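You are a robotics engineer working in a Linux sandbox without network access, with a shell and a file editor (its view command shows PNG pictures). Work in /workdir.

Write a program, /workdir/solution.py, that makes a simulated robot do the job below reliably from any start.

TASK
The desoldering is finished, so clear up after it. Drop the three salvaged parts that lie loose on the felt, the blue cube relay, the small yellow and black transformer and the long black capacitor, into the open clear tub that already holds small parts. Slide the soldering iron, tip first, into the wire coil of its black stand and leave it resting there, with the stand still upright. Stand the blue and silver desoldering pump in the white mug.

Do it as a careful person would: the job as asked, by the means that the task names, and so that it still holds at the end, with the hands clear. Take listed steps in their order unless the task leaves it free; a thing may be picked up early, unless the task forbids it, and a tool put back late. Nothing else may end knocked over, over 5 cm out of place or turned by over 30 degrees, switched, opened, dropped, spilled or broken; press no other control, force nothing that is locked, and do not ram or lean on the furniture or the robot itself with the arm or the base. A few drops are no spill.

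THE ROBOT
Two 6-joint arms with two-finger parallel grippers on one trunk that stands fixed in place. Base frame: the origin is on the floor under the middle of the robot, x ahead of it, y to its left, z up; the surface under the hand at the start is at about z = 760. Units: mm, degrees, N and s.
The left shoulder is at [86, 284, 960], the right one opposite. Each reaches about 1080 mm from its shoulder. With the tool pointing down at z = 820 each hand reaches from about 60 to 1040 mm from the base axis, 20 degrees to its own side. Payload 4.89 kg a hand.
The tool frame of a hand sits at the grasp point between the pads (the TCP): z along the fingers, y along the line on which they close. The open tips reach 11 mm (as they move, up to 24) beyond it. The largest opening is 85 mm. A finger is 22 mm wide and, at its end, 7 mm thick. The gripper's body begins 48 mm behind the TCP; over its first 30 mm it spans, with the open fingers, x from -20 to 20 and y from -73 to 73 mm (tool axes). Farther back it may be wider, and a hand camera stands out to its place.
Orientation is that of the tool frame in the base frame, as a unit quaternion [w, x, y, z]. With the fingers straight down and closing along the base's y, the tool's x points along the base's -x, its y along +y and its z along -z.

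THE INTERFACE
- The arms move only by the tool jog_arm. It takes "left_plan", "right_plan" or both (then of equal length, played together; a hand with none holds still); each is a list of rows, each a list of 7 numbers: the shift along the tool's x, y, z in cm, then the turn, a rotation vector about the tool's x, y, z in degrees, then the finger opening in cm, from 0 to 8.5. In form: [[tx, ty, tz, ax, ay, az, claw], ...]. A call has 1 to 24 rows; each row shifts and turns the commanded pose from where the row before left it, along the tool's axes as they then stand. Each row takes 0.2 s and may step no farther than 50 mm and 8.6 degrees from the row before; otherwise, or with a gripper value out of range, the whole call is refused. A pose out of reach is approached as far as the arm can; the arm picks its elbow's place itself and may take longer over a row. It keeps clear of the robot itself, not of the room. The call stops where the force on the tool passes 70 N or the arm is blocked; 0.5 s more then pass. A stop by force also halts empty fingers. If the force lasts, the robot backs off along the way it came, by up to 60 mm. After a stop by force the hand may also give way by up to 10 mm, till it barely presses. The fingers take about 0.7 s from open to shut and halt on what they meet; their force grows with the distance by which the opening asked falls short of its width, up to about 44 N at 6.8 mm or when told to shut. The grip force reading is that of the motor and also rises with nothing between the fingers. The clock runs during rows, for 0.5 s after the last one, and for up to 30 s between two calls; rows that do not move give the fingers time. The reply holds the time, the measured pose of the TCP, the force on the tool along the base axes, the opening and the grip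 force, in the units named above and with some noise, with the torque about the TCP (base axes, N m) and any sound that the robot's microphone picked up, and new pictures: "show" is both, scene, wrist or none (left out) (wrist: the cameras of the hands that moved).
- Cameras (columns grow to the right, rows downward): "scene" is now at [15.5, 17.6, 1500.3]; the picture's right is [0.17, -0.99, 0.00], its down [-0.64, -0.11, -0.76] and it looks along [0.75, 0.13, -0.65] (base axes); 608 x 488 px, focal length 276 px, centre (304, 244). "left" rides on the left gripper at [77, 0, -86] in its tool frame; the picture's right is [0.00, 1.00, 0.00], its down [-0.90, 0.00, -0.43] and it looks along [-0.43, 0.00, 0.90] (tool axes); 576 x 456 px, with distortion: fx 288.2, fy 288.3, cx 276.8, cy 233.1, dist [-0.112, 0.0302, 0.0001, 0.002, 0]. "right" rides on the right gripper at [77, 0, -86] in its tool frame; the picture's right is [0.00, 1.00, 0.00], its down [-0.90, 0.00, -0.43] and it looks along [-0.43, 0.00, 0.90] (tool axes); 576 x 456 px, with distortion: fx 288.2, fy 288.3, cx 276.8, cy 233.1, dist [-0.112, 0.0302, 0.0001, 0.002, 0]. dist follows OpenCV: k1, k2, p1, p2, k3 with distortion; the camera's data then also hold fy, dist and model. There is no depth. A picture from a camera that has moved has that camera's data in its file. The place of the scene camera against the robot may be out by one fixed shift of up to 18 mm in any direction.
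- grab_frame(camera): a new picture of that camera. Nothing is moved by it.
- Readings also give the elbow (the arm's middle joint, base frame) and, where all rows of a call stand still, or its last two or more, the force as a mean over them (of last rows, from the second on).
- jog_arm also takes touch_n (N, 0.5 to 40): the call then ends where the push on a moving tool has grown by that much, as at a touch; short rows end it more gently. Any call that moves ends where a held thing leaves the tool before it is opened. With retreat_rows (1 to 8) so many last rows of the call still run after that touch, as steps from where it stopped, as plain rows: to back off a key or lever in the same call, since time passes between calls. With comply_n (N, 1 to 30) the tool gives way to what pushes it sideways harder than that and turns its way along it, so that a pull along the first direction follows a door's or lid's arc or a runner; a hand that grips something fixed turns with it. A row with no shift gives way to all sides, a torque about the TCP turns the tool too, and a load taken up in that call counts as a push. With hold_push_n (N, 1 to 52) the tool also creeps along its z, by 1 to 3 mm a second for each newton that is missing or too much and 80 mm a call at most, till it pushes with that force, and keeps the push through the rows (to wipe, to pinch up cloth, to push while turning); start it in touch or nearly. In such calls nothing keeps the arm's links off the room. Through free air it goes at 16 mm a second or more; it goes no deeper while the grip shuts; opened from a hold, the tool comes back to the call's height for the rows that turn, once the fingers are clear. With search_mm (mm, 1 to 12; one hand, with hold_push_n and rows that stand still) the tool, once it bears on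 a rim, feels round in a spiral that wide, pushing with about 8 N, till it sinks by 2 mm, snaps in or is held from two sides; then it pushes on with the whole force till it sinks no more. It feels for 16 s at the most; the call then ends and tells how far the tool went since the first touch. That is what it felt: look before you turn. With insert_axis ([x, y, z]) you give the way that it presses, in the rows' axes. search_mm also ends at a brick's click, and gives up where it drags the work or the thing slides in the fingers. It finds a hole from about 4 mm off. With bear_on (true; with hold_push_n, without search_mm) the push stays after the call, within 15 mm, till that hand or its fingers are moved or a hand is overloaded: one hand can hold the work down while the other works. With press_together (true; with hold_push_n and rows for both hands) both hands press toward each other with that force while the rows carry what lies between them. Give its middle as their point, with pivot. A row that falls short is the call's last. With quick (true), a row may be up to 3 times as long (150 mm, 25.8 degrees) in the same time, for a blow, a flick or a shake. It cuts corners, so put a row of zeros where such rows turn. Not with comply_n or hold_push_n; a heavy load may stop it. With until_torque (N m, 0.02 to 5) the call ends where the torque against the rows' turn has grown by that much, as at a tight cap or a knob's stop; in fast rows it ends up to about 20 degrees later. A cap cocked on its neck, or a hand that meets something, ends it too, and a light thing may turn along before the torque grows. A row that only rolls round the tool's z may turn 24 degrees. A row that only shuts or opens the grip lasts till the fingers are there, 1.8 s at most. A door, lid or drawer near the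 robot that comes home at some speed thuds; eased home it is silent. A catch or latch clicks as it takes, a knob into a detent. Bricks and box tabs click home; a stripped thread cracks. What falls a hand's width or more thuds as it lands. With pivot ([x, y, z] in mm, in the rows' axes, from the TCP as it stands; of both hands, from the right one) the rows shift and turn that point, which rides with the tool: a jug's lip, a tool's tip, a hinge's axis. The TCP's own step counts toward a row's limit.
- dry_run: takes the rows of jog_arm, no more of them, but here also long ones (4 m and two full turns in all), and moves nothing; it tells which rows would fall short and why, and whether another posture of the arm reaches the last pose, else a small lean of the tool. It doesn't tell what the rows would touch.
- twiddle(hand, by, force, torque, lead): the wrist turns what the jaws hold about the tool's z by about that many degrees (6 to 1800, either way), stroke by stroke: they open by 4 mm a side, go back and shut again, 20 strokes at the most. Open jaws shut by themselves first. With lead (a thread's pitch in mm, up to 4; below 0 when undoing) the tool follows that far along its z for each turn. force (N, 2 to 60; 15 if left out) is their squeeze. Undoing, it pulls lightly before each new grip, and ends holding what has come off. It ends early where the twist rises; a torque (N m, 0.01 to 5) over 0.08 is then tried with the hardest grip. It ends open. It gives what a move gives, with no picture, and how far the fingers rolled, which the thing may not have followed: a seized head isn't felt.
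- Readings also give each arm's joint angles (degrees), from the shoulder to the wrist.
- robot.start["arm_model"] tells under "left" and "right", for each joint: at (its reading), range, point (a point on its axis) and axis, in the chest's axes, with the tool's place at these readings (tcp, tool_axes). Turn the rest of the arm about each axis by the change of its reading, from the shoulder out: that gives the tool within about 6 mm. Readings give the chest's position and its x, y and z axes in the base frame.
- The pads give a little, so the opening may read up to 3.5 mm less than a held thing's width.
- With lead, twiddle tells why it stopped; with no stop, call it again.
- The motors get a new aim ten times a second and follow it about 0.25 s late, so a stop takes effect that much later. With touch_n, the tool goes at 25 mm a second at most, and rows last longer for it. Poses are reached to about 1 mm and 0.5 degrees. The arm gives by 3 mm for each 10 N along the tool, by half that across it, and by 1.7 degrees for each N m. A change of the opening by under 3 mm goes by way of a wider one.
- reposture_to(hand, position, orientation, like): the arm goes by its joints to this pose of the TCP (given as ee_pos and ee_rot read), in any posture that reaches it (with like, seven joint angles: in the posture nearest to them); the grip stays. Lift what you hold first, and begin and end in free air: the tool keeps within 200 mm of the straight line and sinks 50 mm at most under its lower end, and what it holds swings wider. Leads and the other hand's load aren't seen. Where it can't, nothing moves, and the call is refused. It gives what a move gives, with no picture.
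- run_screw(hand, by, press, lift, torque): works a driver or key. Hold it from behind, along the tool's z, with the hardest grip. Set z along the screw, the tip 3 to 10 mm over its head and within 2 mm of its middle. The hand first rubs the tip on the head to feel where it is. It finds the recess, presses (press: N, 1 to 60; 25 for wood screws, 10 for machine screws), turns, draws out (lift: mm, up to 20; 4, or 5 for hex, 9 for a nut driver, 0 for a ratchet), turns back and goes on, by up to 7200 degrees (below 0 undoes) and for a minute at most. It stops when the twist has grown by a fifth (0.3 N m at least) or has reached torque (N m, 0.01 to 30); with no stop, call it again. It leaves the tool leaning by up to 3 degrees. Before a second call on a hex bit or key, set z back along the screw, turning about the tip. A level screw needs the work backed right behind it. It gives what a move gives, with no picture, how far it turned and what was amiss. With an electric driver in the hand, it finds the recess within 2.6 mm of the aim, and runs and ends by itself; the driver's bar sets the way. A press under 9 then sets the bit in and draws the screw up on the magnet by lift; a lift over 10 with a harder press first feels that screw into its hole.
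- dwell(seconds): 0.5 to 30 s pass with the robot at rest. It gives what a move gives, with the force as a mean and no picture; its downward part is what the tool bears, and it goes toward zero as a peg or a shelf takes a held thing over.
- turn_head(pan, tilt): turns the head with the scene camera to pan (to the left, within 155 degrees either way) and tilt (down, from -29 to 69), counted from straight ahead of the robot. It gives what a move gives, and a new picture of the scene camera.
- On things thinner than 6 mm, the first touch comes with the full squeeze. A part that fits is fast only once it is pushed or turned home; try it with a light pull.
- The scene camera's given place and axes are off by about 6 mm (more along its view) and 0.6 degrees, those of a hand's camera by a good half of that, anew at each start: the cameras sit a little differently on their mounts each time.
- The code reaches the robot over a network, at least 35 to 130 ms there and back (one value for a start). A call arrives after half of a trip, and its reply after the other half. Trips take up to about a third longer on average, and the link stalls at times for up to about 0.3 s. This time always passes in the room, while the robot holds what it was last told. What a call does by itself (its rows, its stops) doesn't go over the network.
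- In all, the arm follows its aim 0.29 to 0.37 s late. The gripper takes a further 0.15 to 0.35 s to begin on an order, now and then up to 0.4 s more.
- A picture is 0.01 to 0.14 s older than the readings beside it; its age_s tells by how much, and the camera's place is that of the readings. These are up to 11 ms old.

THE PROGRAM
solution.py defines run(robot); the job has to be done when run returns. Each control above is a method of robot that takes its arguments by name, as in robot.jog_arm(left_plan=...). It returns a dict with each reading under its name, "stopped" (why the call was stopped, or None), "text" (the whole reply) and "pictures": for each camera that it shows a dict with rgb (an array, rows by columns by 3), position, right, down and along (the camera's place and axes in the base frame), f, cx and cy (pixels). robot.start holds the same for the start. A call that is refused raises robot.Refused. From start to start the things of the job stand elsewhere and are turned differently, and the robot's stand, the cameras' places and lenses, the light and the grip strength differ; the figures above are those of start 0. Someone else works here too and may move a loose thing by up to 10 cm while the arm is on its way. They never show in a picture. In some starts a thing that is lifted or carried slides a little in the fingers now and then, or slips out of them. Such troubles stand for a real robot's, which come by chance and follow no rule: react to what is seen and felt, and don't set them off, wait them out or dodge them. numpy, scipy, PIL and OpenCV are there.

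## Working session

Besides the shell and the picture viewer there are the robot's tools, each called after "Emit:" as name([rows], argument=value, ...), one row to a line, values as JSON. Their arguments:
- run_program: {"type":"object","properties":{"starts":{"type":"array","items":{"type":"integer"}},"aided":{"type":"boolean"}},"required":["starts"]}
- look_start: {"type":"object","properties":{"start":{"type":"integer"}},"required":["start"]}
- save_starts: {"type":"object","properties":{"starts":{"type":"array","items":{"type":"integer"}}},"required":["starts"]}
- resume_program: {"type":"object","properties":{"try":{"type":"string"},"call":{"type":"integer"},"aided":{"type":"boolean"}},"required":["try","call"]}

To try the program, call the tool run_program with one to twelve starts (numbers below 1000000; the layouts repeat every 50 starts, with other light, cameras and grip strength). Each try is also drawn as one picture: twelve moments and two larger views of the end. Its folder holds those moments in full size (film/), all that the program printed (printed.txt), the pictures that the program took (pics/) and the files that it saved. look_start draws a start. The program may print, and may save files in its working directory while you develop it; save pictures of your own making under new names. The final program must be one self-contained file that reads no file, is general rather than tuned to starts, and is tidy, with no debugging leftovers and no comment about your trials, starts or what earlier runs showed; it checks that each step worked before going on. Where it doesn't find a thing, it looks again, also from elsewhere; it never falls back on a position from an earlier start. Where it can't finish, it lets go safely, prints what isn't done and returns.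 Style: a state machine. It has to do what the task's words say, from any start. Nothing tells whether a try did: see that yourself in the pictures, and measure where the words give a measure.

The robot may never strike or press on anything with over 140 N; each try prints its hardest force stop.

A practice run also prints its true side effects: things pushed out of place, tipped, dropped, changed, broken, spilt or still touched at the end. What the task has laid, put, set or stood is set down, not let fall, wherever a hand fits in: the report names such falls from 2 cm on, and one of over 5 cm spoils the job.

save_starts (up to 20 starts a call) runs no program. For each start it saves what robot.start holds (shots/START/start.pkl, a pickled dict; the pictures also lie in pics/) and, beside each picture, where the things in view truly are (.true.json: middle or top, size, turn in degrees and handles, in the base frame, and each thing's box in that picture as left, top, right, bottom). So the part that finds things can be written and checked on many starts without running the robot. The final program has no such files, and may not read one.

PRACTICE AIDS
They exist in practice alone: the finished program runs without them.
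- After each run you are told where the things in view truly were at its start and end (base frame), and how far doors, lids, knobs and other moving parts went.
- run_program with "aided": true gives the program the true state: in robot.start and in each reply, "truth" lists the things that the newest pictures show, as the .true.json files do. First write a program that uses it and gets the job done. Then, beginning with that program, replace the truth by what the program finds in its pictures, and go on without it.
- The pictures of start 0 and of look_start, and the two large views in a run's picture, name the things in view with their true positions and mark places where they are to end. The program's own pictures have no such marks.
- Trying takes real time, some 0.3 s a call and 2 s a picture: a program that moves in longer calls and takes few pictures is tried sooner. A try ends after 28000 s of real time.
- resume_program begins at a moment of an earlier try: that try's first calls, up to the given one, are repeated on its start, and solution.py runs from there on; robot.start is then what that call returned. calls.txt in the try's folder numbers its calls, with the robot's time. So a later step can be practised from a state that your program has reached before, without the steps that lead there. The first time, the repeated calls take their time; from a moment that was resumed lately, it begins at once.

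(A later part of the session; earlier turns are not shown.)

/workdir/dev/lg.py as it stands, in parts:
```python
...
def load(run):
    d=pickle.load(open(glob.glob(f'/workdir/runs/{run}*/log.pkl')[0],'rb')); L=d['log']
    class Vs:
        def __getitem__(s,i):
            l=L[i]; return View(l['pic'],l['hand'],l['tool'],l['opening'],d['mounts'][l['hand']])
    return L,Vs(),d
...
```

```bash
cd /workdir; cat src/e_robot.py src/f_bench.py
```

```text
# ---------------------------------------------------------------- moving and looking

PARK = {hand: shift(380, 400 * SIDE[hand], HIGH) @ downward(180) for hand in HANDS}
SWING = np.array([1, 1, 1, 2, 2, 3])  # Degrees of each joint that move the hand about equally far.
NOTHING = np.zeros((0, 4))


class Body:
    """The robot, with moves that are checked against the room."""
    MARGIN = 12.0

    def __init__(self, robot):
        self.robot, self.state = robot, robot.start
        self.arms = {hand: Arm(hand) for hand in HANDS}
        self.claw = {hand: 85.0 for hand in HANDS}
        self.load = {hand: NOTHING for hand in HANDS}
        self.reserved = {hand: [] for hand in HANDS}
        self.mounts = {hand: inverse(self.tool(hand)) @ given_place(robot.start['pictures'][hand]) for hand in HANDS}
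        self.room = Room()

    def tool(self, hand):
        w, x, y, z = self.state[hand + '_ee_rot']
        return pose(self.state[hand + '_ee_pos'], Rotation.from_quat([x, y, z, w]).as_matrix())

    def joints(self, hand):
        return np.delete(np.array(self.state[hand + '_joint angles'], float), 2)

    def width(self, hand):
        return self.state[hand + '_width']

    def view(self, hand, picture):
        return View(picture, hand, self.tool(hand), self.width(hand), self.mounts[hand])

    def look(self, hand):
        return self.view(hand, self.robot.grab_frame(camera=hand)['pictures'][hand])

    def balls(self, hand, q, extra):
        """The balls of the links and those given in the tool frame, for rows of joint angles."""
        T, links = self.arms[hand].forward(q)
        centres = extra[:, :3] @ T[:, :3, :3].transpose(0, 2, 1) + T[:, None, :3, 3]
        return links, np.dstack([centres, np.broadcast_to(extra[:, 3], centres.shape[:2])])

    def taken_by(self, hand, parked):
        """Balls, with room to spare, for an arm where it is or parks, and where it is about to go."""
        arm = self.arms[hand]
        q = np.array([arm.joints(PARK[hand]) if parked else self.joints(hand), *map(arm.joints, self.reserved[hand])])
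        opening = max(self.width(hand), 45.0)
        links, front = self.balls(hand, q, np.vstack([hand_balls(opening), finger_balls(opening)]))
        return np.vstack([*links, *front, moved(self.tool(hand), self.load[hand])]) + (0, 0, 0, 18)

    def clearance(self, hand, q, opening=None, load=None, ignore=(), pads=True, parked=False):
        """For rows of joint angles, the least free space around the arm, the hand and its load."""
        opening = self.width(hand) if opening is None else opening
        extra = [hand_balls(opening), self.load[hand] if load is None else load]
        links, front = self.balls(hand, q, np.vstack(extra + [finger_balls(opening)] * pads))
        rest = self.taken_by(OTHER[hand], parked)
        trunk = beads((0, 0, 700), (0, 0, 1560), 130, 9)
        space = [self.room.clearance(links, [rest]) - 8, links[:, 10:, 2] - links[:, 10:, 3] - TABLE - 30,
                 self.room.clearance(front, [rest, trunk], ignore), front[..., 2] - front[..., 3] - TABLE]
        camera = front[:, len(extra[0]) - 2:, None]
        space.append((np.linalg.norm(camera[..., :3] - links[:, None, 10:25, :3], axis=-1)
                      - camera[..., 3] - links[:, None, 10:25, 3]).min(-1))
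        space.append(links[:, -4:-3, 0] - 200)
        return np.concatenate(space, 1).min(1)

    def judge(self, hand, poses, **how):
        """The clearance at each of these tool poses; far below zero where one is out of reach."""
        arm = self.arms[hand]
        q = arm.joints(np.asarray(poses))
        result = np.full(len(q), -999.0)
        reached = np.flatnonzero(arm.slack(q) > 0)
        for some in np.array_split(reached, len(reached) // 200 + 1):
            if len(some):
                result[some] = self.clearance(hand, q[some], **how)
        return result

    def rank(self, hand, costs, poses, least, count=1, **how):
        """The best (cost, index) of these rows of tool poses; tight room, joints near a limit and a long way cost more."""
        costs, poses, arm = np.asarray(costs, float), np.asarray(poses), self.arms[hand]
        q = arm.joints(poses)
        slack = arm.slack(q).min(1)
        way = np.abs((q[:, 0] - self.joints(hand)) / SWING).max(1)
        costs = costs + np.maximum(14 - slack, 0) + way / 10
        order, best = [k for k in np.argsort(costs) if slack[k] > 2], []
        for first in range(0, len(order), 60):
            some = order[first:first + 60]
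            if len(best) == count and best[-1][0] <= costs[some[0]]:
                break
            room = self.judge(hand, poses[some].reshape(-1, 4, 4), **how).reshape(len(some), -1).min(1)
            best += [(costs[k] + 2 * max(least + 9 - r, 0), k) for k, r in zip(some, room) if r >= least]
            best = sorted(best)[:count]
        return best

    def route(self, hand, goal):
        """A free way to a tool pose, as straight legs of joint angles, or None."""
        arm, here = self.arms[hand], self.tool(hand)
        ends = np.array([arm.joints(here), arm.joints(goal)])
        if np.isnan(ends).any():
            return None
        needed = min(self.MARGIN, self.clearance(hand, ends).min() - 1.0)
        rises = [(), (0, 40), (40, 40), (40, 0), (0, 100), (100, 0), (100, 100), (60, 180), (180, 60), (180, 180)]
        vias = [[arm.joints(shift(z=h) @ T) for h, T in zip(rise, (here, goal)) if h] for rise in rises]
        random = np.random.default_rng(0)
        for spread in np.linspace(8, 45, 300):
            middles = [ends[0] + t * (ends[1] - ends[0]) for t in ((0.5,), (0.2, 0.8))[random.integers(2)]]
            jump = random.normal(0, spread, 6) * (0.6, 0.6, 0.6, 1, 1, 0.5) - (0, spread / 2, 0, 0, 0, 0)
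            vias.append([np.clip(m + jump, arm.LOW, arm.HIGH) for m in middles])
        for via in vias:
            stops = np.array([ends[0], *via, ends[1]])
            if np.isnan(stops).any():
                continue
            legs = [np.linspace(a, b, int(np.abs((b - a) / SWING).max()) + 2) for a, b in zip(stops, stops[1:])]
            if all(self.clearance(hand, np.vstack(legs)[::stride]).min() >= needed for stride in (6, 1)):
                return legs
        return None

    def follow(self, hand, poses, step, **options):
        """Jog through these poses, `step` mm a row at most. Returns why it stopped, or None."""
        stops = [poses[0]]
        for T, following in zip(poses[1:], list(poses[2:]) + [None]):
            distance, angle = (np.inf, 0) if following is None else gap(stops[-1], following)
            if distance > step or angle > min(8.0, step / 4):
                stops += list(between(stops[-1], T, step * 1.001, 8.01)[1:])
        rows = []
        for A, B in zip(stops, stops[1:]):
            D = inverse(A) @ B
            spin = Rotation.from_matrix(D[:3, :3]).as_rotvec(degrees=True)
            rows.append([float(v) for v in (*D[:3, 3] / 10, *spin, self.claw[hand] / 10)])
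        for some in np.array_split(np.array(rows), (len(rows) - 1) // 24 + 1):
            self.state = self.robot.jog_arm(**{hand + '_plan': some.tolist()}, **options)
            if self.state['stopped']:
                return self.state['stopped']
        return None

    def slide(self, hand, goal, step=15.0, **options):
        """Go straight to a pose. Returns why the move stopped, or None."""
        return self.follow(hand, [self.tool(hand), goal], step, **options)

    def settle(self, hand, goal):
        """Take out what is left between the tool and a pose close by."""
        distance, angle = gap(self.tool(hand), goal)
        if distance > 0.8 or angle > 0.4:
            self.slide(hand, goal)

    def travel(self, hand, goal, step=36.0):
        """Go to a pose by a free way, slowly where that is narrow."""
        legs = self.route(hand, goal)
        if legs is None:
            raise Trouble(f'no free way for the {hand} hand')
        for q in legs:
            narrow = self.clearance(hand, q).min() < 22
            stopped = self.follow(hand, self.arms[hand].forward(q)[0], min(step, 20.0) if narrow else step)
            if stopped:
                raise Trouble(stopped)

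    def set_claw(self, hand, opening):
        self.claw[hand] = float(np.clip(opening, 0, 85))
        self.state = self.robot.jog_arm(**{hand + '_plan': [[0] * 6 + [self.claw[hand] / 10]] * 2})

    def park(self, hand):
        if gap(self.tool(hand), PARK[hand])[0] > 10:
            self.travel(hand, PARK[hand])

    def gaze(self, hand, point, sights, distance):
        """Aim a camera at a point, as near to one of these lines of sight as the room allows. False if it can't."""
        offset = np.array([20.0, 0.0, distance])
        eye = self.mounts[hand][:3, 3]
        if not len(self.load[hand]) and self.claw[hand] < 85 and self.judge(hand, [self.tool(hand)], opening=85.0) > 5:
            self.set_claw(hand, 85)
        turns = np.array([downward(*angles) for angles in itertools.product(
            range(0, 360, 30), range(-45, 46, 15), range(-45, 46, 15))])
        off = np.degrees(np.arccos(np.clip(turns[:, :3, :3] @ unit(offset - eye) @ unit(sights).T, -1, 1))).min(1)
        poses = np.array([shift(*point) @ R @ shift(*-offset) for R in turns[off < 40]])
        ray = beads(eye, offset - 70 * unit(offset - eye), 0, 8)
        for _, k in self.rank(hand, off[off < 40], poses[:, None], 15, 4, load=np.vstack([self.load[hand], ray])):
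            if self.route(hand, poses[k]) is not None:
                self.travel(hand, poses[k])
                return True
        return False

class Bench:
    """Where the things were last known to be, and the looking that finds them."""

    def __init__(self, body):
        self.body, self.places, self.sure, self.views = body, {}, set(), []

    def note(self, model, T):
        self.places[model] = T
        self.sure.add(model)
        self.body.room.put(model.name, moved(T, model.balls))

    def take(self, model):
        """The thing has left its place in a hand."""
        self.sure.discard(model)
        self.body.room.things.pop(model.name, None)

    def tour(self, views):
        """Pictures of the whole bench: first from above all that may stand there, then from close by."""
        body = self.body
        for hand in HANDS:
            body.park(hand)
            views.append(body.look(hand))
        for hand, side in SIDE.items():
            for T in (shift(790, side * 190, HIGH) @ downward(side * -45, 18),
                      shift(480, side * 250, HIGH) @ downward(180, 8)):
                body.travel(hand, T)
                views.append(body.look(hand))
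            body.park(hand)
        if body.room.field is None:
            body.room.carve(views)
        for hand, side in SIDE.items():
            for x, y, yaw, pitch in ((600, 60, -90, -10), (700, -20, 90, 15)):
                poses = [shift(x - back, side * (y - over), 960 + up) @ downward(side * yaw, pitch)
                         for up in (0, 40, 80, 150) for over in (0, 60, 120) for back in (0, 80)]
                for k in np.flatnonzero(body.judge(hand, poses) > 25)[:1]:
                    body.travel(hand, poses[k])
                    views.append(body.look(hand))
            body.park(hand)
        return views

    def survey(self, models):
        """Map the bench and find these things on it. The first survey also calibrates the cameras."""
        body, first = self.body, not self.views
        self.views = self.tour([body.look(hand) for hand in HANDS if first])
        if first:
            body.mounts = calibrate(self.views, body.mounts)
        body.room.carve(self.views)
        for model in models:
            self.search(model, self.views, BENCH)

    def vacant(self, model, T):
        """Whether a part or a vessel at T would be neither in a vessel nor a piece of a larger thing."""
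        point = apply(T, model.middle)[:2]
        if model in PARTS or model in (TUB, MUG):
            others = (TUB, MUG, STAND, IRON, PUMP) if model in PARTS else (TUB, MUG)
            for other in self.sure.intersection(others) - {model}:
                balls = moved(self.places[other], other.footing)
                if (np.linalg.norm(balls[:, :2] - point, axis=1) < balls[:, 3] + getattr(model, 'radius', 3)).any():
                    return False
        return True

    def search(self, model, views, area, strictness=1.0):
        """Find a thing in an area (x0, x1, y0, y1). Returns whether the views show it there."""
        quality, T = model.find(views, area, lambda T: self.vacant(model, T))
        self.sure.discard(model)
        if quality >= strictness * model.least:
            self.note(model, T)
        return model in self.sure

    def update(self, model, views):
        """Take a thing's place from new views, which may show it moved. Returns whether they show it."""
        quality, T = model.track(views, self.places[model])
        if quality >= 1.5 * model.least:
            self.note(model, T)
            return True
        return self.search(model, views, around(apply(self.places[model], model.middle), 130))

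    def glances(self, model, hands):
        """Ever more views of a thing's last place, from above and from the sides."""
        body, views = self.body, []
        point = np.r_[apply(self.places[model], model.middle)[:2], TABLE + 30]
        for hand in hands:
            if not len(body.load[OTHER[hand]]):
                body.park(OTHER[hand])
            for sight in (-UP, heading(50) - 1.5 * UP, heading(-50) - 1.5 * UP):
                if body.gaze(hand, point, [sight], 240):
                    views.append(body.look(hand))
                    self.views.append(views[-1])
                    yield views

    def locate(self, model, hands):
        """Make sure of a thing: about its last place, then with free hands all over the bench."""
        if model not in self.sure and model in self.places:
            area = around(apply(self.places[model], model.middle), 200)
            any(self.search(model, views, area) for views in self.glances(model, hands))
        if model not in self.sure and not any(len(load) for load in self.body.load.values()):
            self.survey([model])
        if model not in self.sure:
            raise Trouble(f'the {model.name} was not found')

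    def clutter(self, grips, width, opening):
        """For each grip, the share of the felt under the fingers that something else covers."""
        z = finger_reach(opening)
        ys = np.linspace(width / 2 + 5, opening / 2 + 9, 6)
        spots = np.array([apply(G, box(np.linspace(-13, 13, 7), np.r_[ys, -ys], [z])) for G in grips])
        spots[..., 2] = TABLE + 3
        covered, known = 0, 1e-9
        for view in self.views:
            weight = view.sample(view.seen, spots) * (200 / np.linalg.norm(view.eye - spots[0, 0])) ** 4
            covered, known = covered + weight * view.sample(view.colours['any'], spots), known + weight
        return ramp(covered / known, 0.3, 0.7).mean(1)
```

```bash
cd /workdir; cat src/g_chores.py src/h_job.py
```

```text
# ---------------------------------------------------------------- the chores

def pinch(point, R, width, opening):
    """The tool pose, turned like R, that closes on a point with the fingertips just off the felt."""
    tips = TABLE + 2.0 + 11.0 * abs(R[2, 0]) + (opening / 2 + 6.0) * abs(R[2, 1])
    return shift(*point) @ R @ shift(z=(point[2] - tips) / -R[2, 2] - finger_reach(width))


class Chore:
    """One thing and its target."""

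    def passage(self, seat, way_out):
        """The tool's poses before, at and after the seat."""
        return [shift(*self.stops[0] * way_out) @ seat, seat, self.retreat(seat, way_out)]

    def over_target(self, places):
        """Whether the thing was last known to be at or over its target."""
        return np.linalg.norm((apply(places[self.thing], self.thing.middle) - places[self.target][:3, 3])[:2]) < self.spread


class PartChore(Chore):
    """A loose part goes into the tub."""
    target, spread, lift, loosen = TUB, 50.0, 60.0, 8.0
    stops, slack, beyond = (70.0,), 25.0, 0.0
    LEANS = [(yaw, pitch, roll) for yaw in range(0, 360, 20) for pitch in range(-36, 37, 12) for roll in (0, -12, 12, -24, 24)]

    def __init__(self, thing, width, turns, rolls):
        self.thing, self.width, self.opening, self.turns, self.rolls = thing, width, width + 16, turns, rolls
        self.text = f'the {thing.name} into the tub'
        self.leans = [((abs(pitch) + abs(roll)) / 3, downward(yaw, pitch, roll)) for yaw, pitch, roll in self.LEANS]

    def grips(self, T):
        """Pairs (cost, tool pose) for taking the thing where it lies."""
        return [(abs(pitch) / 3 + abs(skew) + 1.5 * abs(roll),
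                 pinch(apply(T, self.thing.middle), downward(yaw_of(T) + yaw + skew, pitch, roll), self.width, self.opening))
                for yaw in self.turns for skew in (0, -12, 12, -24, 24) for pitch in range(-48, 49, 8) for roll in self.rolls]

    def seats(self, place, hold):
        """Triples (cost, tool pose at the end, way out) for bringing the thing to a target at `place`."""
        back = shift(*-apply(hold, self.thing.middle))
        return [(cost + (height - 27) * 1.2, shift(*place[:3, 3] + height * UP + (62 - height) * R[:3, 2] * (1, 1, 0)) @ R @ back,
                 unit(UP - R[:3, 2])) for cost, R in self.leans for height in (27, 36, 46)]

    def retreat(self, seat, way_out):
        return shift(*self.stops[0] * way_out) @ seat


class RodChore(Chore):
    """A long tool is taken from above, with the fingers slanted towards its front end."""
    opening, spread, lift, loosen = 40.0, 160.0, 110.0, 20.0

    def grips(self, T):
        grips = []
        for cost, station, most in self.stations:
            point = apply(T, (station, 0, 0))
            grips += [(cost + (most - slant) / 3, pinch(point, downward(yaw_of(T) + 180, slant), self.width, 0))
                      for slant in range(most, -16, -12)]
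            grips += [(cost + 14 + (most - slant) / 3, pinch(point, downward(yaw_of(T), -slant), self.width, 0))
                      for slant in (24, 12, 0, -12)]
        return grips

    def retreat(self, seat, way_out):
        return seat @ shift(z=-60)


class IronChore(RodChore):
    """The iron is slid into the coil until its grip bears on the collar."""
    thing, target, text = IRON, STAND, 'the soldering iron into its stand'
    width, stations = 18.5, ((0, 132, 42), (3, 120, 42), (3, 145, 42))
    DEPTH = 68.0
    stops, slack, beyond = (DEPTH + 24, 24.0), 5.0, 7.0

    def seats(self, place, hold):
        coil = place @ COIL
        return [(abs(roll) / 6, coil @ shift(-self.DEPTH) @ turn(x=roll) @ inverse(hold), coil[:3, 0])
                for roll in range(-90, 91, 10)]

    def rests(self, place):
        """Poses in which the thing may rest in a target at `place`."""
        return [place @ COIL @ turn(y=sag) @ shift(-self.DEPTH) for sag in (0, 4)]


class PumpChore(RodChore):
    """The pump is stood on its nozzle, close to leaning on the mug's rim."""
    thing, target, text = PUMP, MUG, 'the desoldering pump into the mug'
    width, stations = 20.0, ((0, 176, 54), (16, 122, 42))
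    FLOOR, LEAN = 8.0, 12.0
    stops, slack, beyond = (112.0, 30.0), 12.0, 7.0

    def seats(self, place, hold):
        return [(abs(roll) / 6, place @ shift(z=self.FLOOR) @ turn(z=yaw) @ turn(y=self.LEAN - 90) @ turn(x=roll)
                 @ inverse(hold), UP) for yaw in range(0, 360, 15) for roll in (0, -40, 40)]

    def rests(self, place):
        """Poses in which the thing may rest in a target at `place`."""
        return [place @ turn(z=yaw) @ shift(24 - 87 * np.tan(np.radians(lean)), 0, self.FLOOR) @ turn(y=lean - 90)
                for lean in (12, 19, 26, 32) for yaw in range(0, 360, 12)]

# ---------------------------------------------------------------- the state machine

class Job:
    """Each state is a method that does one step, checks it and returns the next state.

    begin -> choose -> approach -> grasp -> carry -> align -> lower -> release -> verify -> choose
    ... -> inspect -> finish. A step that fails leads to recover, and on to relocate or set_down.
    """
    HOVER, TRIES = 85.0, 7

    def __init__(self, robot):
        self.robot, self.body = robot, Body(robot)
        self.bench = Bench(self.body)
        self.chores = [PartChore(RELAY, 16.0, (0, 90, 180, 270), (0, -8, 8, -16, 16)),
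                       PartChore(TRANSFORMER, 15.0, (0, 90, 180, 270), (0, -8, 8)),
                       PartChore(CAPACITOR, 12.5, (0, 180), (0, -8, 8)), IronChore(), PumpChore()]
        self.done, self.setbacks, self.inspected = set(), {chore: 0 for chore in self.chores}, False
        self.chore, self.hand, self.watchers = self.chores[0], 'left', []
        self.grip = self.hold = self.seat = self.way_out = None

    def run(self):
        state = self.begin
        while state:
            try:
                state = state()
            except (Trouble, self.robot.Refused) as trouble:
                print(f'{state.__name__}: {trouble}')
                state = None if state == self.finish else self.recover

    # -- planning

    def best_seat(self, hand, hold):
        """The best (cost, tool pose, way out) at the target for a thing held like this, or None."""
        chore = self.chore
        seats = chore.seats(self.bench.places[chore.target], hold)
        poses = [chore.passage(T, out) for _, T, out in seats]
        for cost, k in self.body.rank(hand, [seat[0] for seat in seats], poses, 1.0, opening=chore.width + chore.loosen,
                                      load=NOTHING, ignore=[chore.thing.name], parked=True):
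            return cost, *seats[k][1:]
        return None

    def best_grip(self):
        """The best (hand, tool pose) for taking the thing, with its target in mind."""
        chore = self.chore
        place = self.bench.places[chore.thing]
        costs, grips = zip(*chore.grips(place))
        costs = costs + 80 * self.bench.clutter(grips, chore.width, chore.opening)
        poses = [[G @ shift(z=-self.HOVER), G, shift(z=chore.lift) @ G] for G in grips]
        options = []
        for hand in HANDS:
            for cost, k in self.body.rank(hand, costs, poses, 1.0, 20 if isinstance(chore, RodChore) else 1,
                                          opening=chore.opening, pads=False, ignore=[chore.thing.name], parked=True):
                seat = self.best_seat(hand, inverse(grips[k]) @ place)
                if seat:
                    options.append((cost + seat[0], hand, k))
        if not options:
            raise Trouble(f'no room to take the {chore.thing.name}')
        _, hand, k = min(options)
        return hand, grips[k]

    # -- what is in the hand

    def holding(self):
        return self.hold is not None and self.body.width(self.hand) > self.chore.width / 2

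    def check_hold(self):
        if not self.holding():
            raise Trouble(f'the {self.chore.thing.name} is not in the hand')

    def set_hold(self, hold):
        self.hold = hold
        self.body.load[self.hand] = NOTHING if hold is None else moved(hold, self.chore.thing.balls)

    def measure_hold(self, views):
        """Take from the pictures how a long tool lies in the fingers now."""
        tool, thing = self.body.tool(self.hand), self.chore.thing
        T = thing.fit_free(views, tool @ self.hold, apply(inverse(self.hold), (0, 0, 20))[0], (0.1, 4, 1, 0.3, 6))
        self.set_hold(inverse(tool) @ T)
        return thing.quality(views, T, alone=False)

    def let_go(self):
        """Open the fingers just clear of the thing, and remember where it left them."""
        body, hand = self.body, self.hand
        if self.hold is not None:
            self.bench.places[self.chore.thing] = body.tool(hand) @ self.hold
        self.set_hold(None)
        body.set_claw(hand, max(body.width(hand), self.chore.width) + self.chore.loosen)

    def lay_down(self):
        """Lower the thing until it bears on something, and leave it there."""
        body, hand = self.body, self.hand
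        balls = moved(body.tool(hand), body.load[hand])
        body.slide(hand, shift(z=TABLE - 4 - np.min(balls[:, 2] - balls[:, 3])) @ body.tool(hand), 4, touch_n=3)
        self.let_go()
        body.slide(hand, body.tool(hand) @ shift(z=-60))

    # -- checks by eye

    def line_up(self, stop):
        """Look at the target and the thing, and correct until they are in line. False if that takes a new plan."""
        body, chore, hand = self.body, self.chore, self.hand
        for _ in range(4):
            views = [body.look(watcher) for watcher in self.watchers]
            self.check_hold()
            if isinstance(chore, RodChore):
                self.measure_hold(views)
            in_view = chore.target.showing(views, self.bench.places[chore.target])
            if in_view and not self.bench.update(chore.target, views):
                return False
            _, self.seat, self.way_out = min(chore.seats(self.bench.places[chore.target], self.hold),
                                             key=lambda seat: sum(gap(seat[1], self.seat)))
            goal = shift(*stop * self.way_out) @ self.seat
            distance, angle = gap(body.tool(hand), goal)
            if distance > 25 or angle > 15:
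                return False
            body.settle(hand, goal)
            if distance < 5 and angle < 3 or chore.target is TUB:
                return True
        return False

    def resting(self, views):
        """Whether the views show the target upright, and the thing in it or else gone from the felt."""
        chore, thing = self.chore, self.chore.thing
        if not self.bench.update(chore.target, views):
            return False
        place = self.bench.places[chore.target]
        if chore.target is TUB:
            return not self.bench.search(thing, views, around(place[:3, 3], 200), strictness=1.5)
        expected = max(chore.rests(place), key=lambda T: thing.quality(views, T, alone=False))
        T = thing.fit_free(views, expected, 90, (1, 1, 1, 1, 1))
        if thing.quality(views, T, alone=False) < 0.45 or gap(T, expected)[0] > 25:
            return False
        self.bench.note(thing, T)
        return True

    def confirmed(self):
        """Whether the thing is seen to rest in its target, from one side or another."""
        return any(self.resting(views) for views in self.bench.glances(self.chore.target, [self.hand, OTHER[self.hand]]))

    # -- states

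    def begin(self):
        for hand in HANDS:
            T = self.body.tool(hand)
            self.body.slide(hand, shift(z=max(HIGH - T[2, 3], 1)) @ T, 36)
        self.bench.survey((STAND, TUB, MUG, IRON, PUMP) + PARTS)
        return self.choose

    def choose(self):
        left = [c for c in self.chores if c not in self.done and self.setbacks[c] < self.TRIES]
        if not left:
            return self.finish if self.inspected else self.inspect
        self.chore = left[0]
        return self.approach if {self.chore.thing, self.chore.target} <= self.bench.sure else self.relocate

    def approach(self):
        """Hover over the thing, and follow it until the view from there agrees with the plan."""
        body, chore = self.body, self.chore
        for looks in range(6):
            hand, self.grip = self.best_grip()
            hover = self.grip @ shift(z=-self.HOVER)
            distance, angle = gap(body.tool(hand), hover)
            if looks and hand == self.hand and distance < 25 and angle < 25:
                body.slide(hand, hover)
                return self.grasp
            self.hand = hand
            body.park(OTHER[hand])
            body.set_claw(hand, chore.opening)
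            body.travel(hand, hover)
            self.bench.views.append(body.look(hand))
            if not self.bench.update(chore.thing, self.bench.views[-1:]):
                raise Trouble(f'the {chore.thing.name} is no longer there')
        raise Trouble(f'the {chore.thing.name} does not stay in one place')

    def grasp(self):
        body, chore, hand = self.body, self.chore, self.hand
        place = self.bench.places[chore.thing]
        hold = inverse(self.grip) @ place
        for height, options in ((32, {}), (0, dict(step=5, touch_n=4))):
            if body.slide(hand, place @ inverse(hold) @ shift(z=-height), **options):
                raise Trouble(f'the fingers met something on the way to the {chore.thing.name}')
            quality, seen = chore.thing.track([body.look(hand)], place)
            if quality < chore.thing.least or gap(seen, place)[0] > 6:
                raise Trouble(f'the {chore.thing.name} has moved')
            place = seen
        body.settle(hand, place @ inverse(hold))
        body.set_claw(hand, 0)
        if abs(body.width(hand) - chore.width) > 6:
            raise Trouble(f'the fingers did not close on the {chore.thing.name}')
        self.set_hold(inverse(body.tool(hand)) @ place)
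        self.bench.take(chore.thing)
        if body.slide(hand, shift(z=chore.lift) @ body.tool(hand)):
            raise Trouble(f'the {chore.thing.name} did not come up')
        self.check_hold()
        return self.carry

    def carry(self):
        """Bring the thing before its target."""
        self.body.park(OTHER[self.hand])
        seat = self.best_seat(self.hand, self.hold)
        if not seat:
            raise Trouble(f'no room at the {self.chore.target.name}')
        _, self.seat, self.way_out = seat
        self.body.travel(self.hand, shift(*self.chore.stops[0] * self.way_out) @ self.seat, 24)
        self.check_hold()
        return self.align

    def align(self):
        """Have the free hand watch a long tool from the side, and line the thing up before its target."""
        body, chore, hand = self.body, self.chore, self.hand
        self.watchers = [hand]
        if isinstance(chore, RodChore):
            across = unit(np.cross(self.seat[:3, 2] if chore.target is MUG else self.way_out, UP))
            point = (body.tool(hand) @ self.hold)[:3, 3] - 20 * self.way_out
            body.reserved[hand] = chore.passage(self.seat, self.way_out)
            if any(body.gaze(OTHER[hand], point, [across - 0.7 * UP, -across - 0.7 * UP], far) for far in (170, 240)):
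                self.watchers.append(OTHER[hand])
            body.reserved[hand] = []
        if not self.line_up(chore.stops[0]):
            raise Trouble(f'the {chore.thing.name} is not in line with the {chore.target.name}')
        return self.lower

    def lower(self):
        """Go in by feel, looking again on the way where the fit is close."""
        body, chore, hand = self.body, self.chore, self.hand
        start = body.tool(hand)[:3, 3]
        met = None
        for stop in chore.stops[1:]:
            met = met or body.slide(hand, shift(*stop * self.way_out) @ self.seat, 5, touch_n=3) or not self.line_up(stop)
        met = met or body.slide(hand, shift(*14 * self.way_out) @ self.seat, 5, touch_n=3)
        met = met or body.slide(hand, shift(*-chore.beyond * self.way_out) @ self.seat, 1.5, touch_n=2.2)
        self.check_hold()
        T = body.tool(hand)
        short = dot(T[:3, 3] - self.seat[:3, 3], self.way_out)
        if short > chore.slack or (chore.beyond and not met):
            body.slide(hand, shift(*dot(start - T[:3, 3], self.way_out) * self.way_out) @ T)
            raise Trouble(f'the {chore.thing.name} did not come to bear in the {chore.target.name}')
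        return self.release

    def release(self):
        body, chore, hand = self.body, self.chore, self.hand
        self.let_go()
        if isinstance(chore, RodChore):
            body.room.put(chore.thing.name, moved(self.bench.places[chore.thing], chore.thing.balls))
        if body.slide(hand, chore.retreat(body.tool(hand), self.way_out)):
            raise Trouble(f'the hand did not come clear of the {chore.thing.name}')
        return self.verify

    def verify(self):
        if not self.resting([self.body.look(watcher) for watcher in self.watchers]) and not self.confirmed():
            raise Trouble(f'the {self.chore.thing.name} is not seen in the {self.chore.target.name}')
        self.done.add(self.chore)
        return self.choose

    def recover(self):
        """Count the setback. Go on with what is in the hand, or free the hand and doubt the thing's place."""
        body, chore, hand = self.body, self.chore, self.hand
        self.setbacks[chore] += 1
        body.reserved[hand] = []
        if self.setbacks[chore] > self.TRIES + 2:
            return self.finish
        if self.holding():
            afresh = self.setbacks[chore] % 4 == 0 or self.setbacks[chore] >= self.TRIES
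            return self.set_down if afresh else self.relocate
        self.let_go()
        if body.judge(hand, [body.tool(hand)])[0] < 40:
            body.slide(hand, body.tool(hand) @ shift(z=-60))
        self.bench.sure.discard(chore.thing)
        return self.choose

    def relocate(self):
        """Look again for whichever of the thing and its target is in doubt."""
        chore, bench, hands = self.chore, self.bench, [self.hand, OTHER[self.hand]]
        bench.locate(chore.target, hands[::-1] if self.holding() else hands)
        if self.holding():
            return self.carry
        if chore.thing in bench.places and chore.over_target(bench.places) and self.confirmed():
            self.done.add(chore)
            return self.choose
        bench.locate(chore.thing, hands)
        return self.approach

    def set_down(self):
        """Put the thing back where it was taken, or below the hand if there is no way there."""
        above = shift(z=50) @ self.bench.places[self.chore.thing] @ inverse(self.hold)
        if self.body.route(self.hand, above) is not None:
            self.body.travel(self.hand, above, 24)
        self.lay_down()
        return self.choose

    def inspect(self):
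        """A last look at the long tools, which later work may have disturbed."""
        self.inspected = True
        for self.chore in [c for c in self.chores if c in self.done and isinstance(c, RodChore)]:
            if not self.confirmed():
                self.done.remove(self.chore)
                self.bench.sure.discard(self.chore.thing)
        return self.choose

    def finish(self):
        for chore in self.chores:
            if chore not in self.done:
                print('Not done:', chore.text)
        if self.holding():
            self.lay_down()
        for hand in HANDS:
            self.body.park(hand)
        return None


def run(robot):
    Job(robot).run()
```

```bash
cd /workdir; cat dev/trace.py dev/xb.py dev/x3.py dev/lg.py dev/sh.py dev/tr.sh dev/ed.py dev/build.py; ls dev runs/018_start2 runs/017_start2
```

```text
# ---- dev tracing
import pickle, time, sys, functools
sys.path.insert(0,'/workdir/dev')
np.set_printoptions(precision=1,suppress=True,linewidth=200)
_LOG=[]; _JOG=[]; _F=open('trace.txt','w'); _T={}; _t0=time.time(); _J={}
def _p(*a): print(f'[{time.time()-_t0:4.0f}|{_J["job"].body.state["time_s"]:5.1f}|c{_J.get("n",0)}]',*a,file=_F,flush=True)
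_NAMES={'relay':'blue relay','transformer':'small yellow transformer','capacitor':'long black capacitor','iron':'soldering iron','pump':'blue desoldering pump','stand':'soldering iron stand','tub':'clear parts tub','mug':'mug'}
def _err(m,T):
    t=_T.get(_NAMES[m.name])
    if t is None or T is None or 'centre' not in t: return ''
    c=np.array(t['centre']); y=t['yaw']
    if m is MUG: c=c-19*heading(y)
    if m is STAND: c=c-13.5*heading(y+90)
    if m is CAPACITOR: y+=90
    mid={'iron':(120.5,0,0),'pump':(104,0,0)}.get(m.name,(0,0,0)); sym=getattr(m,'symmetry',1e-6)
    return 'err',np.r_[(apply(T,mid)-c)[:3 if m.name in('iron','pump') else 2],(yaw_of(T)-y+sym/2)%sym-sym/2],'tilt',t.get('tilt')
class _R:
    def __init__(s,r): s.r=r; s.start=r.start; s.Refused=r.Refused
    def __getattr__(s,n):
        def call(**k):
            _J['n']=_J.get('n',0)+1
            o=getattr(s.r,n)(**k)
            for t in o.get('truth') or []: _T[t['name']]=t
            if n=='grab_frame':
                b=_J['job'].body; h=k['camera']
                _LOG.append(dict(tag=_J.get('state'),hand=h,pic=o['pictures'][h],tool=b.tool(h),opening=b.width(h),truth=o.get('truth'),mount=b.mounts[h],call=_J['n'],hold=_J['job'].hold,chore=_J['job'].chore and _J['job'].chore.thing.name,holder=_J['job'].hand))
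            if n=='jog_arm':
                h='left' if 'left_plan' in k else 'right'; f=np.array(o[h+'_contact_force'])
                _JOG.append(dict(call=_J['n'],hand=h,rows=k[h+'_plan'],pos=o[h+'_ee_pos'],q=o[h+'_joint angles'],f=f,w=o[h+'_width'],stopped=o['stopped'],text=o['text']))
                snd=[l for l in o['text'].split('\n') if 'sound' in l.lower() or 'heard' in l.lower()]
                if o['stopped'] or np.abs(f).max()>3.5 or snd or 'touch_n' in k: _p('  jog',h,np.array(o[h+'_ee_pos']),'F',f,'w',o[h+'_width'],(o['stopped'] or '')[:110],*snd)
            return o
        return call
def _wrap(cls,name,fmt):
    f=getattr(cls,name)
    @functools.wraps(f)
    def g(s,*a,**k):
        o=f(s,*a,**k); t=fmt(s,o,*a,**k)
        if t: _p('  '+name,*t)
        return o
    setattr(cls,name,g)
for _c in (Solid,Vessel):
    _wrap(_c,'find',lambda s,o,*a,**k:(s.name,f'{o[0]:.2f}',None if o[1] is None else np.r_[o[1][:2,3],yaw_of(o[1])],*_err(s,o[1])))
_wrap(Solid,'track',lambda s,o,*a,**k:(s.name,f'{o[0]:.2f}',*_err(s,o[1])))
_wrap(Job,'carry',lambda s,o:('seat',s.seat[:3,3],'z',s.seat[:3,2]*10))
_wrap(Body,'set_claw',lambda s,o,h,w:(h,round(w),'->',s.width(h)) if w==0 else None)
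_wrap(Body,'gaze',lambda s,o,h,p,*a,**k:(h,o,o and (s.tool(h)@s.mounts[h])[:3,3]-p))
_wrap(Job,'best_grip',lambda s,o:(o[0],o[1][:3,3],'yaw',round(yaw_of(o[1])),'pitch',round(np.degrees(np.arcsin(o[1][2,0]))),'roll',round(np.degrees(np.arcsin(o[1][2,1])))))
_wrap(Job,'measure_hold',lambda s,o,*a:(f'{o:.2f}','tip',s.hold[:3,3],'axis',np.degrees(np.arcsin(s.hold[1:3,0]))))
_wrap(Job,'resting',lambda s,o,*a:(o,))
_wrap(Solid,'fit_free',lambda s,o,V,T,*a:(s.name,f'{s.quality(V,o,False):.2f}','moved',np.array(gap(o,T)),'elev',round(np.degrees(np.arcsin(o[2,0]))),*_err(s,o)))
def _state(name):
    f=getattr(Job,name)
    @functools.wraps(f)
    def g(s):
        _J['state']=name; _p(name.upper(),s.chore.thing.name if s.chore else '')
        try: return f(s)
        except Exception as e: _p('!!',repr(e)); raise
    setattr(Job,name,g)
for _n in 'begin approach grasp carry align lower release verify recover relocate set_down inspect finish'.split():
    if hasattr(Job,_n): _state(_n)
def run(robot):
    job=_J['job']=Job(_R(robot))
    try:
        exec(open('/workdir/dev/hook.py').read(),globals(),dict(job=job)); job.run()
    finally:
        _p('END'); pickle.dump(dict(log=_LOG,jog=_JOG,mounts=job.body.mounts,height=getattr(job.body.room,'height',None)),open('log.pkl','wb'))
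import pickle,sys
np.set_printoptions(precision=2,suppress=True,linewidth=200)
_F=open('trace.txt','w')
def P(*a): print(*a,file=_F,flush=True)
def body(robot,run):
    d=pickle.load(open(f'/workdir/runs/{run}/log.pkl','rb'))
    b=Body.__new__(Body); b.robot=robot; b.state=robot.start; b.arms={h:Arm(h) for h in HANDS}
    b.claw={h:(0 if b.width(h)<24 else b.width(h)) for h in HANDS}; b.load={h:NOTHING for h in HANDS}; b.reserved={h:[] for h in HANDS}; b.mounts=d['mounts']; b.room=Room()
    return b,d
def tru(b,h,tag=''):
    o=b.robot.grab_frame(camera=h); T={t['name']:t for t in o['truth']}; s=T.get('soldering iron stand'); i=T.get('soldering iron')
    P(tag,'stand',s and (s['centre'],s['tilt']),'iron',i and (i['centre'],i['yaw'],i['tilt'])); return T
def ft(b,h,t=6,tag=''):
    b.state=b.robot.dwell(seconds=t); P(tag,'F',np.array(b.state[h+'_contact_force']),'M',np.array(b.state[h+'_ft_torque']))
import pickle,sys
np.set_printoptions(precision=2,suppress=True,linewidth=200)
_F=open('trace.txt','w')
def P(*a): print(*a,file=_F,flush=True)
def body(robot,run):
    d=pickle.load(open(f'/workdir/runs/{run}/log.pkl','rb'))
    b=Body.__new__(Body); b.robot=robot; b.state=robot.start; b.arms={h:Arm(h) for h in HANDS}
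    b.claw={h:(0 if b.width(h)<24 else b.width(h)) for h in HANDS}; b.load={h:NOTHING for h in HANDS}; b.reserved={h:[] for h in HANDS}; b.mounts=d['mounts']; b.room=Room()
    return b,d
def tru(b,h,tag=''):
    o=b.robot.grab_frame(camera=h); T={t['name']:t for t in o['truth']}; s=T.get('soldering iron stand'); i=T.get('soldering iron')
    P(tag,'stand',s and (s['centre'],s['tilt']),'iron',i and (i['centre'],i['yaw'],i['tilt'])); return T
def ft(b,h,t=6,tag=''):
    b.state=b.robot.dwell(seconds=t); P(tag,'F',np.array(b.state[h+'_contact_force']),'M',np.array(b.state[h+'_ft_torque']))
def run(robot):
    b,d=body(robot,'017_start2'); h='right'
    tru(b,'left','seat'); ft(b,h,10,'seat')
    for w in (20,24,28,38):
        b.set_claw(h,w); tru(b,'left',f'w{w}'); ft(b,h,4); 
    tru(b,'left','after')
    for k in range(3):
        b.slide(h,b.tool(h)@shift(z=-12),4); tru(b,'left',f'back{k}')
    ft(b,h,10,'free'); tru(b,'left','end')
from sol import *
import pickle,sys,glob; from mont import mont
np.set_printoptions(precision=1,suppress=True,linewidth=200)
def load(run):
    d=pickle.load(open(glob.glob(f'/workdir/runs/{run}*/log.pkl')[0],'rb')); L=d['log']
    class Vs:
        def __getitem__(s,i):
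            l=L[i]; return View(l['pic'],l['hand'],l['tool'],l['opening'],d['mounts'][l['hand']])
    return L,Vs(),d
def draw(v,items=(),zoom=2,centre=None,size=(300,240),gamma=0.8):
    im=(255*(v.rgb[...,::-1]/255.)**gamma).astype(np.uint8); im=cv2.resize(im,None,fx=zoom,fy=zoom,interpolation=cv2.INTER_CUBIC)
    for m,T in items:
        ps=[p for p,_ in m.pieces] if isinstance(m,Solid) else [ring(m.radius,m.height,48)]
        for p in ps: cv2.polylines(im,[cv2.convexHull((((v.project(apply(T,p))+.5)*zoom-.5)*16).round().astype(np.int32))],True,(0,255,0),1,cv2.LINE_AA,4)
    if centre is not None:
        u=(v.project(np.array(centre,float))+.5)*zoom; im=cv2.getRectSubPix(im,(int(size[0]*zoom),int(size[1]*zoom)),(float(u[0]),float(u[1])))
    return im
def idx(L): return [(i,l['call'],l['tag'],l['chore'],l['hand']) for i,l in enumerate(L)]
from lg import *
# sh.py run call call ... [run call ...] : montage of logged views
ims=[];lab=[]
for a in sys.argv[1:]:
    if 'start' in a: L,V,d=load(a); I={l['call']:i for i,l in enumerate(L)}; r=a
    else: ims.append(draw(V[I[int(a)]],zoom=1)); lab.append(r[-7:]+' c'+a)
mont(ims,'../view/a.png',3,labels=lab)
#!/bin/bash
# tr.sh run from-pattern nlines
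f=/workdir/runs/$1/trace.txt
n=$(grep -n -m1 -- "$2" $f | cut -d: -f1)
tail -n +$n $f | head -n $3 | sed -e 's/stopped in row \([0-9]*\) ([a-z]* hand): the force on the tool changed.*/TOUCH \1/' -e 's/^\[ *[0-9]*| *\([0-9]*\)\.[0-9]|\(c[0-9]*\)\]/\2/' -e 's/  */ /g' | cut -c1-140
def sub(p,*pairs):
    p=p if p[0]=='/' else '/workdir/src/'+p; s=open(p).read()
    for a,b in pairs:
        assert s.count(a)==1,(p,a,s.count(a)); s=s.replace(a,b)
    open(p,'w').write(s)
def cut(p,a,b,new):
    p=p if p[0]=='/' else '/workdir/src/'+p; s=open(p).read(); assert s.count(a)==1,(a,s.count(a)); i=s.index(a); j=s.index(b,i) if b else len(s)
    open(p,'w').write(s[:i]+new+s[j:])
import sys,glob
parts=sorted(glob.glob('/workdir/src/*.py'))
txt='\n'.join(open(p).read().rstrip('\n')+'\n' for p in parts if not (len(sys.argv)>2 and p.split('/')[-1][0] in sys.argv[2]))
txt=txt.replace('\n\n\n\n','\n\n\n')
open('/workdir/dev/sol.py','w').write(txt)
if len(sys.argv)>1 and sys.argv[1]!='-': txt+='\n\n'+open(sys.argv[1]).read()
open('/workdir/solution.py','w').write(txt)
dev:
__pycache__
build.py
cam.py
ed.py
hm.py
hook.py
kin.py
lg.py
m0.pkl
m1.pkl
m6.pkl
mont.py
pd.py
plan.py
rows.npy
rows0.npy
rows1.npy
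rows6.npy
sh.py
sol.py
survey_run.py
t1.py
t10.py
t11.py
t12.py
t13.py
t14.py
t15.py
t16.py
t2.py
t3.py
t4.py
t5.py
t6.py
t7.py
t8.py
t9.py
tab.py
tr.sh
trace.py
x1.py
x2.py
x3.py
xb.py

runs/017_start2:
calls.txt
film
film.png
log.pkl
pics
printed.txt
solution.py
trace.txt

runs/018_start2:
calls.txt
film
film.png
pics
printed.txt
solution.py
trace.txt
```

View /workdir/runs/018_start2/film.png

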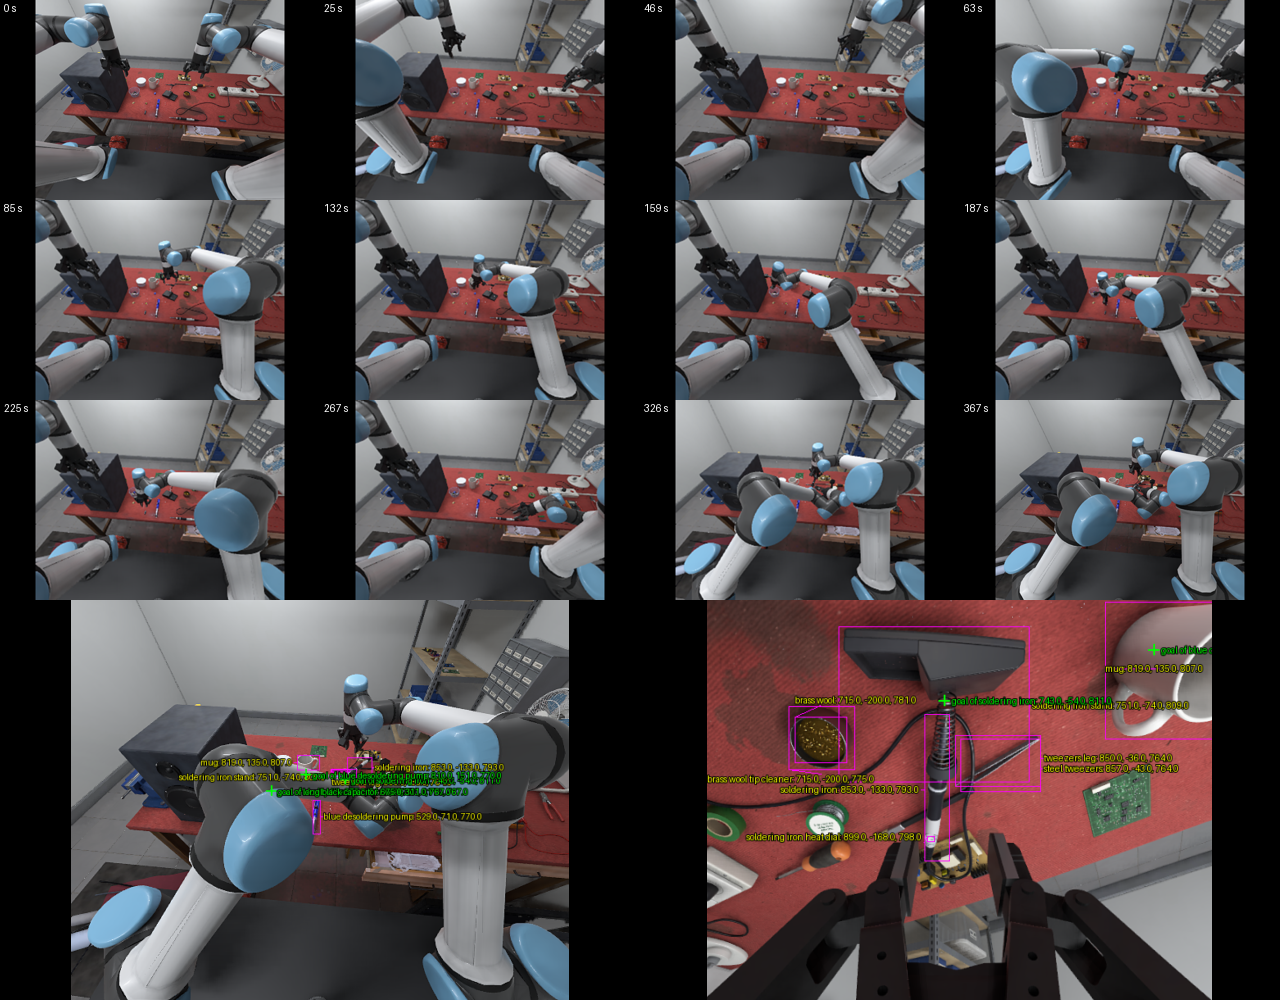

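```bash
cd /workdir; cat runs/018_start2/trace.txt; ls runs/018_start2/film runs/018_start2/pics; cat dev/hook.py; cat dev/mont.py dev/tab.py
```

```text
seat stand ([700.0, -42.0, 818.0], 0) iron ([771.0, -69.0, 908.0], -31.0, 52)
seat F [-1.   0.6  0. ] M [0.02 0.14 0.02]
w20 stand ([751.0, -74.0, 809.0], 63) iron ([853.0, -133.0, 793.0], -36.0, 7)
 F [ 0.4 -0.4  1.2] M [0.05 0.03 0.01]
w24 stand ([751.0, -74.0, 809.0], 63) iron ([853.0, -133.0, 793.0], -36.0, 7)
 F [-0.5  0.4 -0.7] M [ 0.03 -0.01  0.02]
w28 stand ([751.0, -74.0, 809.0], 63) iron ([853.0, -133.0, 793.0], -36.0, 7)
 F [-0.9 -0.1 -0.1] M [0.01 0.   0.  ]
w38 stand ([751.0, -74.0, 809.0], 63) iron ([853.0, -133.0, 793.0], -36.0, 7)
 F [-0.8  0.4 -0.2] M [-0.02  0.   -0.02]
after stand ([751.0, -74.0, 809.0], 63) iron ([853.0, -133.0, 793.0], -36.0, 7)
back0 stand ([751.0, -74.0, 809.0], 63) iron ([853.0, -133.0, 793.0], -36.0, 7)
back1 stand ([751.0, -74.0, 809.0], 63) iron ([853.0, -133.0, 793.0], -36.0, 7)
back2 stand ([751.0, -74.0, 809.0], 63) iron ([853.0, -133.0, 793.0], -36.0, 7)
free F [-0.7 -0.9 -0.1] M [ 0.02  0.02 -0.02]
end stand ([751.0, -74.0, 809.0], 63) iron ([853.0, -133.0, 793.0], -36.0, 7)
runs/018_start2/film:
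00_0s.png
01_25s.png
02_46s.png
03_63s.png
04_85s.png
05_132s.png
06_159s.png
07_187s.png
08_225s.png
09_267s.png
10_326s.png
11_367s.png

runs/018_start2/pics:
157_left.json
157_left.png
161_left.json
161_left.png
164_left.json
164_left.png
167_left.json
167_left.png
171_left.json
171_left.png
173_left.json
173_left.png
175_left.json
175_left.png
177_left.json
177_left.png
179_left.json
179_left.png
182_left.json
182_left.png

import sys,cv2,numpy as np
def mont(files,out,cols=3,scale=1.0,crop=None,labels=None):
    ims=[]
    for i,f in enumerate(files):
        im=cv2.imread(f) if isinstance(f,str) else f
        if crop: im=im[crop[1]:crop[3],crop[0]:crop[2]]
        if scale!=1: im=cv2.resize(im,None,fx=scale,fy=scale,interpolation=cv2.INTER_CUBIC if scale>1 else cv2.INTER_AREA)
        im=im.copy()
        lab=labels[i] if labels else (f[-32:] if isinstance(f,str) else str(i))
        cv2.putText(im,str(lab),(4,14),0,0.45,(0,255,255),1)
        ims.append(im)
    h=max(i.shape[0] for i in ims); w=max(i.shape[1] for i in ims)
    rows=(len(ims)+cols-1)//cols
    M=np.zeros((rows*h,cols*w,3),np.uint8)
    for k,im in enumerate(ims):
        r,c=divmod(k,cols); M[r*h:r*h+im.shape[0],c*w:c*w+im.shape[1]]=im
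    cv2.imwrite(out,M)
if __name__=='__main__':
    mont(sys.argv[4:],sys.argv[1],int(sys.argv[2]),float(sys.argv[3]))
import json,glob,pickle,sys
import numpy as np
def truth(s):
    d={}
    for f in glob.glob(f'/workdir/shots/{s}/pics/*.true.json'):
        for t in json.load(open(f))['things']: d[t['name']]=t
    return d
if __name__=='__main__':
    S=sorted(int(p.split('/')[-1]) for p in glob.glob('/workdir/shots/*'))
    names=set()
    for s in S: names|=set(truth(s))
    for n in sorted(names):
        print(n)
        for s in S:
            t=truth(s).get(n)
            if t and 'moves' not in t: print('  ',s,t.get('centre',t.get('top')),t.get('size'),t.get('yaw'),t.get('tilt'),t.get('foot_top_z'),t.get('handles',''))
```

```bash
cd /workdir; python -c "
import cv2
im=cv2.imread('runs/015_start0/film.png'); print(im.shape)
cv2.imwrite('view/a.png',cv2.resize(im[600:],None,fx=1.5,fy=1.5,interpolation=cv2.INTER_CUBIC))
"; ls start0/pics; python - <<'E'
import json,glob
for f in glob.glob('/workdir/start0/pics/*.json')+glob.glob('/workdir/shots/0/pics/*scene.true.json'):
    d=json.load(open(f)); print(f,list(d))
    for t in d.get('things',[]):
        if 'iron' in t['name'] or 'goal' in t['name']: print(t)
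E
```

```text
(1000, 1280, 3)
000_left.json
000_left.png
000_right.json
000_right.png
000_scene.json
000_scene.png
/workdir/start0/pics/000_left.json ['position', 'right', 'down', 'along', 'f', 'cx', 'cy', 'fy', 'dist', 'model', 'age_s']
/workdir/start0/pics/000_scene.json ['position', 'right', 'down', 'along', 'f', 'cx', 'cy', 'age_s']
/workdir/start0/pics/000_right.json ['position', 'right', 'down', 'along', 'f', 'cx', 'cy', 'fy', 'dist', 'model', 'age_s']
/workdir/shots/0/pics/000_scene.true.json ['time_s', 'things']
{'name': 'soldering iron', 'centre': [612.0, -232.0, 771.0], 'size': [246.0, 22.0, 22.0], 'yaw': 0.0, 'tilt': 1, 'foot_top_z': [758.0, 784.0], 'box': [410, 280, 422, 344]}
{'name': 'iron stand coil', 'top': [746.0, 23.0, 803.0], 'size': [18.0, 18.0], 'yaw': -117.0}
{'name': 'soldering iron stand', 'centre': [749.0, 8.0, 818.0], 'size': [135.0, 105.0, 117.0], 'yaw': -117.0, 'tilt': 0, 'foot_top_z': [760.0, 877.0], 'box': [320, 240, 363, 287]}
{'name': 'soldering iron heat dial', 'centre': [669.0, -232.0, 780.0], 'handles': [[669.0, -232.0, 780.0]], 'moves': 'turns', 'axis': [-0.02, 0.0, -1.0], 'pivot': [669.0, -232.0, 779.0], 'now': 150.0, 'shut_open': [0.0, 250.0]}
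```

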